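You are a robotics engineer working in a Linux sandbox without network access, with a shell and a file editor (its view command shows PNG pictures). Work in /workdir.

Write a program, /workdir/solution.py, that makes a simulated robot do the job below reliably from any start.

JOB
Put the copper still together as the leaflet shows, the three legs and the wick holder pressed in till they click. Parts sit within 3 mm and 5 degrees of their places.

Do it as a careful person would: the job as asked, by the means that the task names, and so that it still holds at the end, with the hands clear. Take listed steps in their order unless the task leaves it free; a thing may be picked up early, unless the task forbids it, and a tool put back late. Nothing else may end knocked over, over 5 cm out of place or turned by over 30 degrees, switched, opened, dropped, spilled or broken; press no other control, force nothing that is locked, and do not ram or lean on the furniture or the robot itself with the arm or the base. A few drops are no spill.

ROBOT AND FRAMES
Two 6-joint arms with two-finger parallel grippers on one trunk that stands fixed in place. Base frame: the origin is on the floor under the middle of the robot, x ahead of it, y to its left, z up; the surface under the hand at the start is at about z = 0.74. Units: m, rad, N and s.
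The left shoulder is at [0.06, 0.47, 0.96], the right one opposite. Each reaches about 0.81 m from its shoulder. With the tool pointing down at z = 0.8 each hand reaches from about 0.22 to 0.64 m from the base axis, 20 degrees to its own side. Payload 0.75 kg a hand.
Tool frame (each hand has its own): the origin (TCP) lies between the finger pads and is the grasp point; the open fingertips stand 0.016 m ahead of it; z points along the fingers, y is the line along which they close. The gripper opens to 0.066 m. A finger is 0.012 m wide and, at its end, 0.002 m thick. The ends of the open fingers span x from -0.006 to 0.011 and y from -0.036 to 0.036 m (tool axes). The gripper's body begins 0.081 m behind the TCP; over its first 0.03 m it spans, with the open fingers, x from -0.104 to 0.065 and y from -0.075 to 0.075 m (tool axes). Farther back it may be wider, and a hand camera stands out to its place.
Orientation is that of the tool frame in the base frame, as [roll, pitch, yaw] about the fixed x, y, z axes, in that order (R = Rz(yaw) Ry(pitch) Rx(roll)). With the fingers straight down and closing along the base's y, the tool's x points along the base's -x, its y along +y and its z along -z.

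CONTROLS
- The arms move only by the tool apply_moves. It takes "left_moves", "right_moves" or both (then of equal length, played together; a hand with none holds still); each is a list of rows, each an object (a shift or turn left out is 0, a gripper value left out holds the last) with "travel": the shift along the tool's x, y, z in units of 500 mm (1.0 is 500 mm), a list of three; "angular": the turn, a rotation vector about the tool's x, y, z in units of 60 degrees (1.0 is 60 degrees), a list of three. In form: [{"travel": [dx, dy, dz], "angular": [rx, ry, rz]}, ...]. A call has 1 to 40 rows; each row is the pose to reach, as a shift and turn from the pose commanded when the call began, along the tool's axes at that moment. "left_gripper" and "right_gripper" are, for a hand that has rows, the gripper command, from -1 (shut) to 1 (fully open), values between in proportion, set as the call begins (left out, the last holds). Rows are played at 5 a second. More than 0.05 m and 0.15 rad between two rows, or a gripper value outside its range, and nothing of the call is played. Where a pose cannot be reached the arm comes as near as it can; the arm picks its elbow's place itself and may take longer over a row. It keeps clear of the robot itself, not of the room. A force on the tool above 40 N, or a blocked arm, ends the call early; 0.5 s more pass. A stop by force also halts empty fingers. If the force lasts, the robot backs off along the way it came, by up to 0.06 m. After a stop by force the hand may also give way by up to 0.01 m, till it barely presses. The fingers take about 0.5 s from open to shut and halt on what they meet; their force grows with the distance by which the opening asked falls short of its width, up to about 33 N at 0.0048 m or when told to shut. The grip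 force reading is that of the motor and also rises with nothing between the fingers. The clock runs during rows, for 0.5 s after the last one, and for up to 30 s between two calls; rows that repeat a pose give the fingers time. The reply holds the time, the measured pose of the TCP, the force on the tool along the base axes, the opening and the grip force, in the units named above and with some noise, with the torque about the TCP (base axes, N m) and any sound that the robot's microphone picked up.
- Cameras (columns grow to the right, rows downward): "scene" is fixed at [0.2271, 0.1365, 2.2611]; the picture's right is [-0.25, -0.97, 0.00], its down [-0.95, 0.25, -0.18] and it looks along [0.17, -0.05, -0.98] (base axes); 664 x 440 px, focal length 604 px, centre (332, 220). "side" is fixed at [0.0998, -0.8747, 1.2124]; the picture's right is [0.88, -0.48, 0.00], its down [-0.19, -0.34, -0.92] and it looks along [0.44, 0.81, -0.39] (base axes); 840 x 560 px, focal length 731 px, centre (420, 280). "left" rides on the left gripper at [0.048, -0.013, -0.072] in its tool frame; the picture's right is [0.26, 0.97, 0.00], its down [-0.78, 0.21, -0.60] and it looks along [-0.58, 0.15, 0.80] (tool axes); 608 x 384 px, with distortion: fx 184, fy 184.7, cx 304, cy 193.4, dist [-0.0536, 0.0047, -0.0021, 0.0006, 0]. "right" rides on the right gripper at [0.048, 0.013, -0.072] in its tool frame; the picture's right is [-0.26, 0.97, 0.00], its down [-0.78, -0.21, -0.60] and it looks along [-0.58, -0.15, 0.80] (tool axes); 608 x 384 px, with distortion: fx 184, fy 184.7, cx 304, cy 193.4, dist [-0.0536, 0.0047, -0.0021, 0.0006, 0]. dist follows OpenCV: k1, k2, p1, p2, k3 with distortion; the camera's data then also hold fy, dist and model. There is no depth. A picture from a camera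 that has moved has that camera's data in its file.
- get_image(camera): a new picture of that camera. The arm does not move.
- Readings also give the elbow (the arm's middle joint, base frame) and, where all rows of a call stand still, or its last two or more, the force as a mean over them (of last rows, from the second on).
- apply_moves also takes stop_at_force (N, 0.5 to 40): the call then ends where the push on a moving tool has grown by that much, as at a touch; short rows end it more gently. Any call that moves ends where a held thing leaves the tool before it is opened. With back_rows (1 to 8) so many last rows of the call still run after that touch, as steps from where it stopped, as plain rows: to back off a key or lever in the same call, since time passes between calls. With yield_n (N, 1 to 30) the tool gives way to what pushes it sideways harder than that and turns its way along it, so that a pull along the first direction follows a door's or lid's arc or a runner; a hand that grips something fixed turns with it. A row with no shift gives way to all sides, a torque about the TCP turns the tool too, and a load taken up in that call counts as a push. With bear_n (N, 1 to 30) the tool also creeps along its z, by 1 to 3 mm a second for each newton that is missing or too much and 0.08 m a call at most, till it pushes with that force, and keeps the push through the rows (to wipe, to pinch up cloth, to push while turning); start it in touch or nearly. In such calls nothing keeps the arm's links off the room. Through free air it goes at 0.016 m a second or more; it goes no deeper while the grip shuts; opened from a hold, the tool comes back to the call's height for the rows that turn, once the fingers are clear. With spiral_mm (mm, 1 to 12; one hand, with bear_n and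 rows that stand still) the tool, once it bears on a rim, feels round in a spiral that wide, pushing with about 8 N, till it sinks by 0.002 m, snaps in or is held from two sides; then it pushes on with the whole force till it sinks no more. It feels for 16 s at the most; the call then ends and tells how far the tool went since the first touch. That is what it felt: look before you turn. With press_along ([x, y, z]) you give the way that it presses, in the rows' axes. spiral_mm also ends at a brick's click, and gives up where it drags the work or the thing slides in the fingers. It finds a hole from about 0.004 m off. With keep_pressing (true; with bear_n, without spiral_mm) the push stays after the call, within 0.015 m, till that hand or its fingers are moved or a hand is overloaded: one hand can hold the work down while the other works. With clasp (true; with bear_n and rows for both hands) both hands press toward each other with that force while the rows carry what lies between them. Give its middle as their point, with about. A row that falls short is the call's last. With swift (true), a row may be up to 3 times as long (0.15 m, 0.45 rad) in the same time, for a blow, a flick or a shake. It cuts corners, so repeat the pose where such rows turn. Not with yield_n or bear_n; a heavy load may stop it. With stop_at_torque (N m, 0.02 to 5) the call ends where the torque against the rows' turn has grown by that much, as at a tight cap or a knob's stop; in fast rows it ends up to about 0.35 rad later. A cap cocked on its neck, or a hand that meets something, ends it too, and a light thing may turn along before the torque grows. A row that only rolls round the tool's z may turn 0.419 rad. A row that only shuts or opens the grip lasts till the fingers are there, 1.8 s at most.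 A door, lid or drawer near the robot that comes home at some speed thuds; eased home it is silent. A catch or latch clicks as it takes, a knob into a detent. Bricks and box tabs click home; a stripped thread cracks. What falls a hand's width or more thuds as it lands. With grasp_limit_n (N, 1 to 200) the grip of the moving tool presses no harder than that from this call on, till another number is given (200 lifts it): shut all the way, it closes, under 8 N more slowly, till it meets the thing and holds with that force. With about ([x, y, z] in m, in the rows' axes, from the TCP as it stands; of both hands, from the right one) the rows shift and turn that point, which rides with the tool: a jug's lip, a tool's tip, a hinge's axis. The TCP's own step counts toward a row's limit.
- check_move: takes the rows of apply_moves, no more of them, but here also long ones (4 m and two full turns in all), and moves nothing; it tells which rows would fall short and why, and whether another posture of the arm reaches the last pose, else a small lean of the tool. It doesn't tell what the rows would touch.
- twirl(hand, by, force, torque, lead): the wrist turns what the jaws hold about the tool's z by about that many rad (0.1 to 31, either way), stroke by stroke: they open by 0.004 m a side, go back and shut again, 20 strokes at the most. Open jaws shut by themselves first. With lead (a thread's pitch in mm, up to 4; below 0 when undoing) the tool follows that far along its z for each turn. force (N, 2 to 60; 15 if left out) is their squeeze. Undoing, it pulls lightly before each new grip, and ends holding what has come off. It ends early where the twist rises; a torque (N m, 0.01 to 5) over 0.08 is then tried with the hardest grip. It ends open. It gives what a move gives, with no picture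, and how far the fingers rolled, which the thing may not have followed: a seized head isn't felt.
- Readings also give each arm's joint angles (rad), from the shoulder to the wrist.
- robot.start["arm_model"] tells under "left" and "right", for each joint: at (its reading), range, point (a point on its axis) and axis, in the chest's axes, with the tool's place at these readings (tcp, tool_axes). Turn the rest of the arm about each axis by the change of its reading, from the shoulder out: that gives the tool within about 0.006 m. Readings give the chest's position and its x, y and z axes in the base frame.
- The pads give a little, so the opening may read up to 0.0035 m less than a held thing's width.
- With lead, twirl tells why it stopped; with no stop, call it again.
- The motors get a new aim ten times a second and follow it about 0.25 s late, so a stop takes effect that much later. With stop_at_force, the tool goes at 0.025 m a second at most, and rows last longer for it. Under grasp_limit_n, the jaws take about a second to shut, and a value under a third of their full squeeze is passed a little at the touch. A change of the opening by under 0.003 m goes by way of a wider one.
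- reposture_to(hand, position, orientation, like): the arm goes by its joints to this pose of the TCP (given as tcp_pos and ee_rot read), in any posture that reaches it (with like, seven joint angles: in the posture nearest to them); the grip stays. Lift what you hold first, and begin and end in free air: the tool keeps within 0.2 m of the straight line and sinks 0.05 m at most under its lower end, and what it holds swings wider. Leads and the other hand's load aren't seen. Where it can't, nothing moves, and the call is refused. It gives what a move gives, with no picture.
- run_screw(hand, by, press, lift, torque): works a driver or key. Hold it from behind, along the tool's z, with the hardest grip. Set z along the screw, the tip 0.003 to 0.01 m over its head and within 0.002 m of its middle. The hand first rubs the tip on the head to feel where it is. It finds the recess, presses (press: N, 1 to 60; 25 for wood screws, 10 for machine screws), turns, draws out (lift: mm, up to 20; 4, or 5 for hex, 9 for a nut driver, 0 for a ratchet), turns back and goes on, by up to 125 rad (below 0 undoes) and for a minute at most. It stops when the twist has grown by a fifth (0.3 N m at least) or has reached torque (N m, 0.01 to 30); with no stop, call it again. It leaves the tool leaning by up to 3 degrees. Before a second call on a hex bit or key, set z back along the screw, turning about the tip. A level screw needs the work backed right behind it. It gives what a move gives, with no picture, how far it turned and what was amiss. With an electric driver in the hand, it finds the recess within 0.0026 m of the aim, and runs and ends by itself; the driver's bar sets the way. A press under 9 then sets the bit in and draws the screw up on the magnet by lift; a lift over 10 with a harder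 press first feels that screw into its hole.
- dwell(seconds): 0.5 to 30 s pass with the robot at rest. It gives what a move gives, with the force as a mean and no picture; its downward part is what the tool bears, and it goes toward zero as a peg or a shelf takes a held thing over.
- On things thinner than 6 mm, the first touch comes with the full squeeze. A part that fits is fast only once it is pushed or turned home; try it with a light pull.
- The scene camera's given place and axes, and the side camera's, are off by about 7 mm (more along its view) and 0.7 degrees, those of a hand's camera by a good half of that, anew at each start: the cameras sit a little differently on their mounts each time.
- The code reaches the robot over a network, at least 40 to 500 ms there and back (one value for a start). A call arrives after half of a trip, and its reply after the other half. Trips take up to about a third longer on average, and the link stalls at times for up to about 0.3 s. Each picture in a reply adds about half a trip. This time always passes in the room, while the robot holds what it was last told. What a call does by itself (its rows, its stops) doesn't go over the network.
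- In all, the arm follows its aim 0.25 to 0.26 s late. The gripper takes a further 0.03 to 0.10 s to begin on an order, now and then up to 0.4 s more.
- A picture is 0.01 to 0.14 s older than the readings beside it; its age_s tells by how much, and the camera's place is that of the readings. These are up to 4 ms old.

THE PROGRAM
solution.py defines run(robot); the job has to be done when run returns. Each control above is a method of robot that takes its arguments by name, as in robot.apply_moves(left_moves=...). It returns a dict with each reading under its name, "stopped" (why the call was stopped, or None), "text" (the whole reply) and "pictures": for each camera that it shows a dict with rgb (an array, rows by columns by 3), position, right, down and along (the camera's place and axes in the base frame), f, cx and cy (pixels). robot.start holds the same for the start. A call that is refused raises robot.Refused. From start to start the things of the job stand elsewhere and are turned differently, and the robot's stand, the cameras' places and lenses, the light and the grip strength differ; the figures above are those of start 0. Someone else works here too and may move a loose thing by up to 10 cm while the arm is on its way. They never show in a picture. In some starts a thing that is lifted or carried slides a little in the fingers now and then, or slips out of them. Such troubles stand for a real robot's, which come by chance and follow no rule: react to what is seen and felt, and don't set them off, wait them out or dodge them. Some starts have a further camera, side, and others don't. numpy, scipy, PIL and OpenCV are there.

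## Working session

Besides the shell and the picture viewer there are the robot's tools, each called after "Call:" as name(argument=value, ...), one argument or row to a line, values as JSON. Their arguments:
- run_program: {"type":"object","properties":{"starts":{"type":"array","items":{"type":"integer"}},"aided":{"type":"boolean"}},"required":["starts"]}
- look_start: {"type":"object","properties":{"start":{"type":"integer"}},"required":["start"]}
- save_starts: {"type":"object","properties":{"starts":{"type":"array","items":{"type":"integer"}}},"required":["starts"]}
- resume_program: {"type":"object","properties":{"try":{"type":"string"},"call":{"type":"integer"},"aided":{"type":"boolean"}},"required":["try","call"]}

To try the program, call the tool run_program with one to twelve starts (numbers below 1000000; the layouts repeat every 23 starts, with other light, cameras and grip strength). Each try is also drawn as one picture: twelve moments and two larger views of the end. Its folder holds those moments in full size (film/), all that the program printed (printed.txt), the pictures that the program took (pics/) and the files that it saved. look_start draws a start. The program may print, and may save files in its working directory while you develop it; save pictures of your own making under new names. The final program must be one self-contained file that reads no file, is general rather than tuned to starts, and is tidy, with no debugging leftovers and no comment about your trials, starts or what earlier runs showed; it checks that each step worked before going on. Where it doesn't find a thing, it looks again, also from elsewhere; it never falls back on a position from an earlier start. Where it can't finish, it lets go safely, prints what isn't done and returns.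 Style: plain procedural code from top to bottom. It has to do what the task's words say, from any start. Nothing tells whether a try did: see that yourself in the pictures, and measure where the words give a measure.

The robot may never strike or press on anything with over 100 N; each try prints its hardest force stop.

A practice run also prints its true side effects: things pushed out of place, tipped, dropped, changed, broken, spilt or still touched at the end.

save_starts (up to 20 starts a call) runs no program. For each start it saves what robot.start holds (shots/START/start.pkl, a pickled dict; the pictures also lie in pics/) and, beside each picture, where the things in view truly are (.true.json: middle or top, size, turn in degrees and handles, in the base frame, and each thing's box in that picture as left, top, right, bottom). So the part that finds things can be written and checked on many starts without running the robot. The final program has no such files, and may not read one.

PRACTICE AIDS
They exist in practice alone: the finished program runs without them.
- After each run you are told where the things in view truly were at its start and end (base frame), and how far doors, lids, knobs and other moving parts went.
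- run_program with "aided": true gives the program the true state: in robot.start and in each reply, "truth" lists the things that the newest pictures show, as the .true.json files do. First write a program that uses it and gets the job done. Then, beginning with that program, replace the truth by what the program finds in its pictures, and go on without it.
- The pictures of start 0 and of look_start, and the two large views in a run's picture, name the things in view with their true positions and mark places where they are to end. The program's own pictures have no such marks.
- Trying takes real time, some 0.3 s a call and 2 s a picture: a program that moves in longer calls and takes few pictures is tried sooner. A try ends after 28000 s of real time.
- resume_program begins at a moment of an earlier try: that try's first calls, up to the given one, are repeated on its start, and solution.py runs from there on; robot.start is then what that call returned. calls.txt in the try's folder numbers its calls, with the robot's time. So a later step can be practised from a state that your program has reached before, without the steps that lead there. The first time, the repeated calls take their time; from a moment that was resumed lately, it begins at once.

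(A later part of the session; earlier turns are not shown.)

View /workdir/runs/028_start135/film.png

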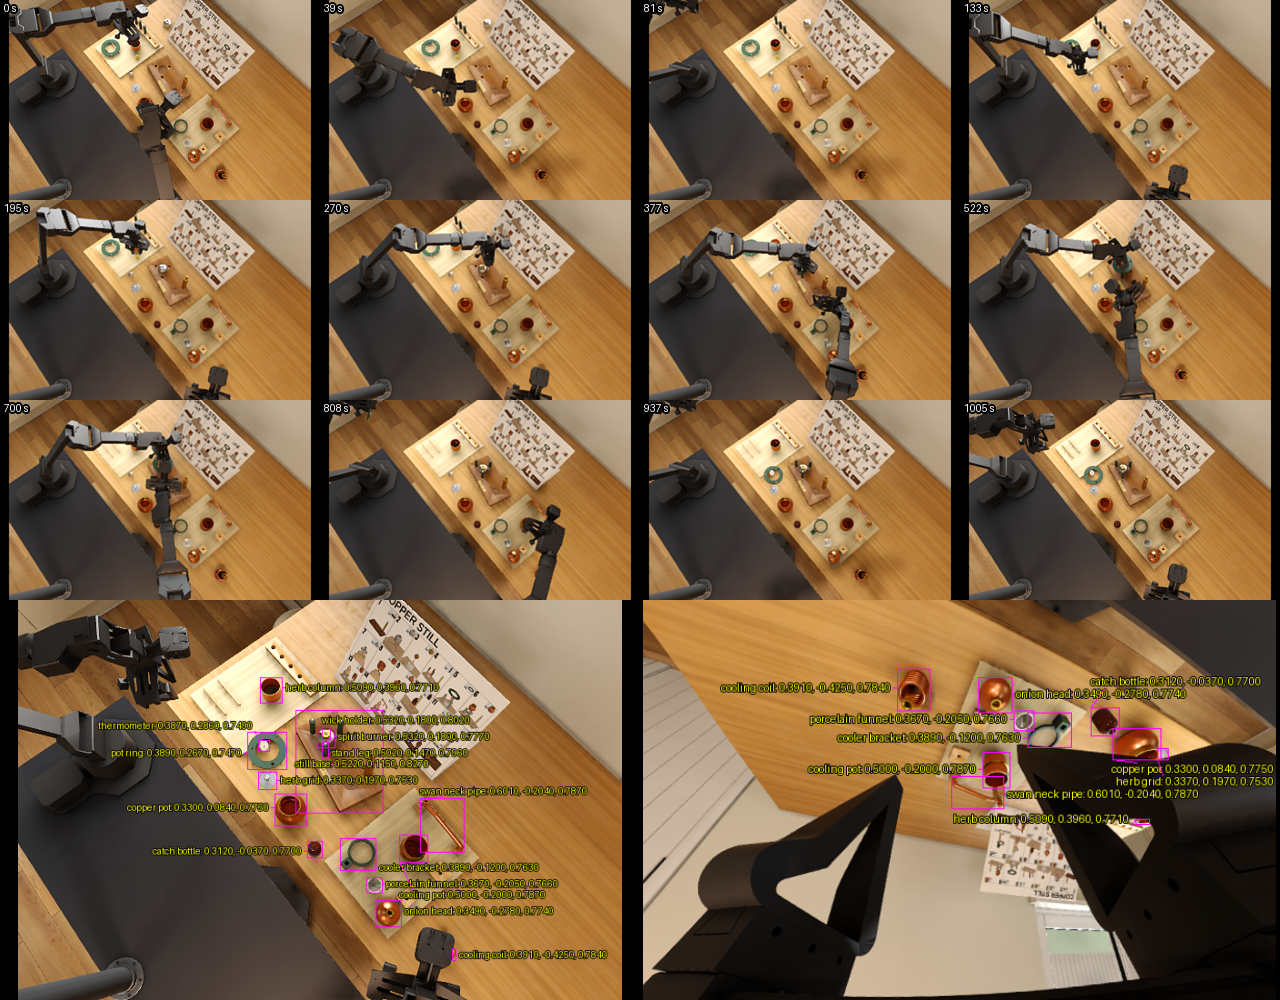

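```bash
cd /workdir; sed -n 1,133p runs/028_start135/trace.txt | cut -c1-230; sed -n '231,400p' runs/028_start135/trace.txt | grep -v " down \| check \| wider " | cut -c1-200
```

```text
[34 p16 81s] recognise left tray 114 0.63
[34 p16 81s] recognise right tray 101 0.65
[34 p16 81s] recognise base 184 0.71
[34 p16 81s] recognise pipe 134 0.57
[34 p16 81s] recognise ring 113 0.79
[34 p16 81s] recognise first leg 71 0.62
[34 p16 81s] recognise second leg 76 0.62
[34 p16 81s] recognise third leg 87 0.65
[34 p16 81s] recognise bracket 137 0.75
[34 p16 81s] recognise coil 84 0.55
[34 p16 81s] recognise cooling pot 152 0.64
[34 p16 81s] recognise pot 103 0.64
[34 p16 81s] recognise column 114 0.66
[34 p16 81s] recognise onion head 54 0.7
[34 p16 81s] recognise bottle 72 0.59
[34 p16 81s] recognise burner 59 0.57
[34 p16 81s] recognise grid 50 0.66
[34 p16 81s] recognise funnel 43 0.68
[34 p16 81s] recognise thermometer 0 0.08
[34 p16 81s] recognise wick holder 47 0.56
[34 p16 81s] examine thermometer 13.9 [384.9 293.6 755.6] 15
[40 p19 123s] recognise thermometer 30 0.53
[40 p19 123s] STEP burner
[40 p19 123s] plan burner left -3.45 False
[48 p20 144s] pick burner 0.57 [ 18.3  -0.1  33.7  -8.  -16.3   3.9]
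[50 p21 146s] pick burner 0.6 [13.2  2.4 19.5  0.1 -2.1 -2.3]
[52 p22 147s] pick burner 0.58 [ 1.9  1.5  2.2 -0.1  6.3 -2. ]
[54 p23 148s] pick burner 0.59 [-0.9  1.1 -1.4 -0.7  0.7 -0. ]
[56 p23 151s] shut 46.7 33.1
[58 p24 154s] lifted 46.7 0.66 [ 0.5 -2.7  0.2 -0.1 -9.4  0.1]
[62 p26 164s] check 0.56 0.62 0.62 [ 1.5  0.1 27.3 11.  -2.5 -0. ]
[65 p28 167s] check 0.56 0.59 0.59 [-0.2 -0.3 18.7 -3.8 -5.2  0. ]
[68 p30 168s] check 0.58 0.58 0.58 [-0.3  1.2 10.8 -0.6 -0.9 -0. ]
[69 p30 170s] down [-0.   1.3  4.3 -1.4  0.1 -0. ] [-4.6 21.3 -9.   3.9 -1.6 -3.7] [-5.0, 4.1, 3.0]
[70 p30 171s] down [-0.   0.6 -0.1 -3.  -1.6 -0. ] [-4.3 24.5 -9.9  6.4 -0.2 -8.1] [-5.4, 4.2, 2.4]
[72 p32 171s] check 0.52 0.58 0.58 [ 0.1  0.6 -0.1 -4.   0.9  0. ]
[77 p34 176s] check 0.58 0.63 0.63 [-0.   0.7 -0.2  1.8  1.1 -0. ]
[77 p34 176s] PLACED burner 0.74 -0.22 0.12 [-65.7  -4.2  16.6] [-65.7  -4.2  16.6]
[77 p34 176s] STEP wick holder
[77 p34 176s] plan wick holder left -2.87 False
[81 p35 195s] pick wick holder 0.64 [ -1.    1.7  53.2 -11.3   2.2   0.6]
[83 p36 197s] pick wick holder 0.62 [ 1.3 -1.3 24.   3.3  1.8 -4.2]
[85 p37 199s] pick wick holder 0.58 [ 1.6 -0.6  0.4  3.9 -0.4 -1.5]
[87 p38 200s] pick wick holder 0.6 [ 1.8  0.7  0.3 -1.5  2.9 -1.8]
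[89 p39 201s] pick wick holder 0.59 [ 0.6  0.9  0.  -4.  -0.9 -1.1]
[91 p39 204s] shut 22.6 32.8
[93 p40 206s] lifted 22.6 0.56 [ -0.4  -2.6  -0.    7.8 -10.2   0. ]
[97 p42 218s] wider base 0.64 0.64 -0.25
[97 p42 218s] check 0.5 0.59 0.64 [-0.2  1.6 28.2 -9.2  6.5  0. ]
[100 p44 222s] check 0.5 0.59 0.63 [ 0.1 -1.7 15.6  1.6 -2.  -0. ]
[103 p46 223s] check 0.49 0.59 0.65 [ 0.2 -2.4 12.6 -2.5 -2.9 -0. ]
[106 p48 225s] check 0.5 0.59 0.64 [ 0.2 -0.3 12.1  0.4 -2.6 -0. ]
[107 p48 227s] down [0.3 1.1 2.1 5.  0.4 0. ] [-0.7 24.5  6.1  2.2 -2.8 -1.5] [-0.4, -0.3, 4.2]
[108 p48 228s] down [ 0.4  1.   1.4  4.6  1.3 -0. ] [ 2.6 26.6  7.1 -1.9 -5.9  2.5] [-1.1, 0.4, 3.4]
[109 p48 229s] down [ 0.4  1.   1.2  4.6  1.3 -0. ] [ 3.2 26.4  6.3 -3.  -4.9  3.4] [-1.1, 0.8, 3.8]
[111 p50 229s] check 0.5 0.58 0.64 [ 0.2  0.2  6.3  4.5 -0.6  0. ]
[112 p50 231s] push 6 [-5.1, 3.5, 5.8] [ 0.3 36.2  3.7  6.2  9.6 -0.6]
[114 p52 231s] check 0.49 0.58 0.65 [ 0.2 -0.1  4.8  0.4 -0.3 -0. ]
[115 p52 232s] REPLY ['heard: snap']
[115 p52 232s] push 10 [8.3, -5.8, 9.3] [ 0.9 45.5  4.5  6.5 15.1 -0.5]
[117 p54 232s] check 0.5 0.56 0.64 [ 0.2 -0.4  1.1 -1.8 -1.1 -0. ]
[122 p56 238s] check 0.57 0.64 0.64 [-0.5  1.5  0.  10.5  7.6 -0. ]
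[122 p56 238s] PLACED burner 1.55 0.03 0.74 [-66.4  -4.8  16.8] [-66.4  -4.8  16.8]
[124 p56 242s] STEP first leg
[124 p56 242s] plan first leg left -1.55 False
[128 p57 256s] pick first leg 0.77 [ 6.9  2.7 50.5 -6.5 -6.2 -4.5]
[130 p58 258s] pick first leg 0.76 [ 3.9 -3.4 21.9  6.7 -5.6  0.3]
[132 p59 260s] pick first leg 0.71 [ 0.5 -1.  -0.7  4.7 -5.2  3.2]
[134 p59 262s] shut 14.5 33.0
[136 p60 265s] lifted 14.5 0.64 [-0.5 -2.5 -0.1 -4.4  5.9  0.7]
[140 p62 276s] check 0.62 0.66 0.66 [ 1.4  0.3 34.1 -5.2  5.3 -0. ]
[143 p64 279s] check 0.61 0.67 0.67 [ 0.9  1.  24.1 -0.7 -0.   0. ]
[146 p66 280s] check 0.58 0.67 0.67 [ 1.3 -1.1 16.6  0.8  0.8 -0. ]
[149 p68 282s] check 0.59 0.67 0.67 [ 0.8 -0.9 17.6  0.9  0.4 -0. ]
[150 p68 283s] down [ 0.8 -0.9  8.8 -0.8 -2.9  0. ] [-3.2 24.3 -1.8  1.7 -9.  -3.1] [-7.8, 5.1, 1.1]
[151 p68 285s] down [-1.6  0.4  6.7  3.4  5.2 -0. ] [-2.8 27.8 10.4  2.  -8.5 -1.5] [1.2, -0.5, 6.8]
[152 p68 286s] down [-1.   0.2  1.4  3.5  2.   0. ] [-3.3 22.8  9.4  5.6 -5.6 -4.5] [2.2, -0.5, 3.5]
[153 p68 287s] down [-1.2  0.4 -0.6  3.5  1.9  0. ] [-3.3 21.6 10.5  6.  -5.5 -4.4] [1.3, -1.1, 2.4]
[155 p70 287s] check 0.58 0.66 0.66 [  0.1   0.1   2.   -2.4 -13.8   0. ]
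[156 p70 288s] REPLY ['heard: snap']
[156 p70 288s] push 6 [13.5, -7.6, 2.0] [-1.  -8.4 10.   5.   5.7 -0.4]
[158 p72 288s] check 0.59 0.67 0.67 [ 0.1 -0.2 -0.1 -0.6 -2.2  0. ]
[163 p74 294s] check 0.66 0.71 0.71 [-0.4 -0.1  0.  -1.9  3.8 -0. ]
[163 p74 294s] PLACED first leg 0.41 0.02 0.24 [-65.4  39.9  11. ] [-65.4  39.9  11. ]
[163 p74 294s] STEP second leg
[163 p74 294s] plan second leg left -1.47 False
[167 p75 306s] pick second leg 0.75 [-9.4 -0.5 47.  -5.9  7.5 -7.8]
[169 p76 308s] pick second leg 0.77 [-2.7  1.9 23.9 -2.6 -1.4  7.7]
[171 p77 310s] pick second leg 0.81 [ 1.5 -0.5  2.4  4.5  2.7  1.9]
[173 p78 311s] pick second leg 0.79 [ 0.4  2.2 -1.9 -7.8 -3.1 -0.8]
[175 p79 312s] pick second leg 0.81 [ 0.7  0.3  0.6  5.   2.7 -0.4]
[177 p79 315s] shut 14.3 32.8
[179 p80 317s] wider second leg 0.6 0.6 0.98
[179 p80 317s] lifted 14.3 0.6 [ -0.   -2.5   0.3 -25.5   4.2  -4.4]
[183 p82 328s] wider second leg 0.59 0.6 0.32
[183 p82 328s] check 0.59 0.69 0.69 [ 0.1 -0.5 33.6 -3.2  2.9 -0. ]
[186 p84 332s] check 0.59 0.68 0.68 [-0.3  0.4 23.6  4.8 -2.2 -0. ]
[187 p84 334s] down [-0.4  0.3 13.  -3.   4.7 -0. ] [ -0.8  14.6   9.5  -3.2 -12.9   1.2] [-11.3, 6.0, 0.5]
[188 p84 335s] down [-0.3  0.9  7.3 -1.2  5.1  0. ] [  0.3  15.6  20.7  -5.3 -17.2  -1.2] [0.1, -1.5, 2.5]
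[189 p84 337s] down [-0.3  0.1  1.   0.9  0.4  0. ] [ 0.5 20.6  3.4 -3.9 -3.4 -2.3] [3.1, -2.3, 1.9]
[190 p84 338s] down [-0.5  0.5 -1.2 -0.5  1.1 -0. ] [-1.3 21.4  5.3 -1.9 -7.4 -1.3] [-5.0, 3.2, 2.1]
[192 p86 338s] check 0.62 0.71 0.71 [-0.5 -0.2  1.3 -5.9  2.  -0. ]
[193 p86 340s] REPLY ['heard: snap']
[193 p86 340s] push 6 [8.1, -4.2, 16.0] [-0.7 30.6 14.2 -3.7 -5.2 -1.1]
[195 p88 340s] check 0.61 0.7 0.7 [-0.5  0.2  0.  -0.2  3.7 -0. ]
[200 p90 345s] check 0.59 0.71 0.71 [-0.2 -0.1 -0.1  1.8  1.5  0. ]
[200 p90 345s] PLACED second leg 0.27 -0.05 0.13 [-103.3  -26.1   10.9] [-103.3  -26.1   10.9]
[200 p90 345s] STEP third leg
[200 p90 345s] plan third leg left -1.03 False
[204 p91 358s] pick third leg 0.79 [ -0.5   1.9  51.4 -11.5  -5.3   1.6]
[206 p92 360s] pick third leg 0.8 [ 1.8 -1.2 23.3  7.6  4.6 -1.4]
[208 p93 361s] pick third leg 0.83 [-0.3  0.6 -0.3 -0.4 -2.6 -1.7]
[210 p93 364s] shut 14.5 32.7
[212 p94 366s] wider third leg 0.7 0.71 1.87
[212 p94 366s] lifted 14.4 0.7 [ -1.2  -2.5  -0.2 -15.8   8.3  -0. ]
[216 p96 377s] wider third leg 0.54 0.54 -1.33
[216 p96 377s] check 0.54 0.68 0.68 [-0.5 -0.6 31.4 -0.7  9.   0. ]
[219 p98 381s] wider third leg 0.54 0.54 -0.52
[219 p98 381s] check 0.54 0.68 0.68 [ 0.7  0.9 21.4  3.9 -5.2  0. ]
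[220 p98 384s] down [-0.4  2.  12.1  6.   1.6  0. ] [-1.7 21.3  7.7 -4.1 -3.   1.4] [2.6, -0.5, 2.8]
[221 p98 385s] drift [-0.3  0.7 12.   1.   0.9  0. ]
[222 p98 387s] down [ 1.4  1.8  8.2  4.8 -5.7 -0. ] [-2.2 24.6 10.4 -1.  -4.4 -2.2] [1.5, -1.0, 8.0]
[223 p98 388s] drift [ 0.6  1.5  8.6  6.2 -0.5 -0. ]
[224 p98 389s] down [ 0.7  1.6  6.9  6.5 -3.5 -0. ] [ 1.2 29.5  8.8 -5.  -8.1  2. ] [1.7, -0.9, 9.8]
[225 p98 390s] down [ 0.7  1.7  6.4  6.4 -3.5 -0. ] [ -0.8  30.7  10.5  -4.4 -11.    0.8] [-3.4, 2.8, 8.9]
[227 p100 390s] check 0.57 0.67 0.67 [ 0.5  0.5  9.9 -3.1 -0.8  0. ]
[228 p100 392s] push 6 [0.6, -0.5, 3.0] [-1.2 25.2  4.9  3.   7.9 -1.6]
[230 p102 392s] check 0.62 0.67 0.67 [-0.3 -0.7  2.2  5.2 -6.4 -0. ]
[231 p102 394s] REPLY ['heard: snap']
[231 p102 394s] push 10 [-5.9, 1.9, 9.2] [ 1.8 48.2 -8.1  2.6 17.8 -1.4]
[233 p104 394s] check 0.62 0.68 0.68 [-0.2 -0.5 -0.2  9.9 -5.2  0. ]
[238 p106 399s] check 0.65 0.69 0.69 [ 0.1 -0.5 -0.1 -2.8 -0.6  0. ]
[238 p106 399s] PLACED third leg 0.48 -0.12 0.16 [-26.8 -26.5  10.9] [-26.8 -26.5  10.9]
[399 p186 585s] STEP ring
[399 p186 585s] plan ring left -4.33 False
[404 p187 602s] pick ring 0.8 [-21.2   0.5  44.6   5.7  -4.1  -4.5]
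[406 p188 605s] pick ring 0.81 [-9.6  0.4 21.   3.   0.2  4.4]
[408 p189 606s] pick ring 0.81 [-1.3  0.4 -0.4 -4.2  2.2 -1.6]
[410 p189 609s] shut 19.4 33.1
[412 p190 611s] lifted 19.4 0.75 [  7.6  -2.2  -0.5  25.7 -16.7 -14.4]
[426 p196 637s] push 5 [-6.2, 1.2, 8.2] [ 1.  33.5 12.   9.   1.3  0.2]
[443 p206 648s] push 5 [11.2, -6.4, 14.6] [ 2.4 39.1  0.7  3.6 11.7  5.6]
[462 p216 662s] drift [-1.2  0.   9.2 -0.3  4.2 -1.1]
[466 p218 665s] push 5 [8.1, -6.1, 13.5] [ 1.6 33.6 10.8  5.2  3.7  4.2]
[477 p224 673s] push 5 [3.2, -3.3, 11.3] [ 0.5 36.4  5.6  8.5  8.3  3. ]
[491 p232 682s] drift [-1.8 -0.4  9.   0.6  7.4  0.3]
[492 p232 683s] drift [ 0.   0.2  9.1 -0.2  4.7  0.3]
[496 p234 686s] push 5 [-2.9, 0.8, 8.3] [ 2.5 34.5  9.4  2.4  4.5  6.7]
[502 p238 690s] STEP ring
[502 p238 690s] plan ring left -inf False
[514 p244 700s] drift [ 0.2 -0.4  9.4 -1.   3.7  2.6]
[518 p246 704s] push 5 [-6.9, 1.3, 6.9] [ 0.5 33.5  5.3  5.4 10.9 -0.8]
[555 p266 738s] review ring 2
[593 p283 839s] askew ring -1.44 [804.5 627.2 791.7]
[599 p286 881s] recognise ring -37 0.07
[600 p286 886s] REPLY ['heard: thud', 'stopped in row 7 (left hand): the held thing left the tool; the commanded pose is now the measured one']
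[602 p287 888s] examine ring 15.52 [394.  266.  744.2] 1
[608 p290 898s] recognise ring 73 0.86
[608 p290 898s] STEP ring
[608 p290 898s] plan ring left -4.27 False
[612 p291 909s] pick ring 0.89 [-3.   0.  51.2  6.3  3.3  4.1]
[614 p292 911s] pick ring 0.88 [-2.2  0.8 24.8  0.3  5.5  1.9]
[616 p293 913s] pick ring 0.89 [ -1.    2.3  -2.  -12.1  -2.9  -1. ]
[618 p294 914s] pick ring 0.85 [ 0.4 -0.1 -1.6 -0.5 -0.2 -4. ]
[620 p295 915s] pick ring 0.86 [ 0.4 -0.6 -0.6  1.8  0.3 -3.6]
[621 p295 917s] shut 0.0 25.5
[623 p295 920s] review thermometer 5
[630 p298 937s] examine thermometer 5.5 [408.9 278.1 741.1] 1
[636 p301 950s] recognise thermometer 13 0.45
[636 p301 950s] recognise thermometer 20 0.47
[636 p301 950s] STEP ring
[636 p301 950s] plan ring left -7.09 False
[640 p302 960s] pick ring 0.84 [-3.9 -1.8 49.1 -1.7 -3.6 -2.8]
[642 p303 963s] pick ring 0.83 [-1.8  0.8 26.8  1.8  7.6  1.3]
[644 p304 964s] pick ring 0.8 [ 1.1 -0.5  0.1  4.3  7.7 -1. ]
[645 p304 966s] shut 0.0 26.1
[647 p304 969s] review grid 4
[651 p306 975s] STEP ring
[651 p306 975s] plan ring left -10.09 False
[654 p307 981s] pick ring 0.84 [ -5.1   2.2  49.  -10.3  -3.8   2.9]
[656 p308 983s] pick ring 0.83 [-1.6 -1.9 27.8  5.8  1.2  3.2]
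[658 p309 985s] pick ring 0.81 [ 0.2 -0.1  0.7  4.4  3.4  0.8]
[659 p309 986s] shut 0.2 26.0
[661 p309 990s] STEP ring
[661 p309 990s] plan ring left -13.09 False
[663 p310 991s] pick ring 0.83 [-4.9 -0.5 49.5  9.1  2.8  1.5]
[665 p311 994s] pick ring 0.83 [-1.9  0.2 26.  -0.2  1.3  0.8]
[667 p312 996s] pick ring 0.81 [ 1.4  0.8 -1.4 -0.6  8.2 -1.5]
[669 p313 997s] pick ring 0.82 [-0.1  0.4 -0.8 -1.4 -0.3 -3.9]
[670 p313 998s] shut 0.0 25.3
```

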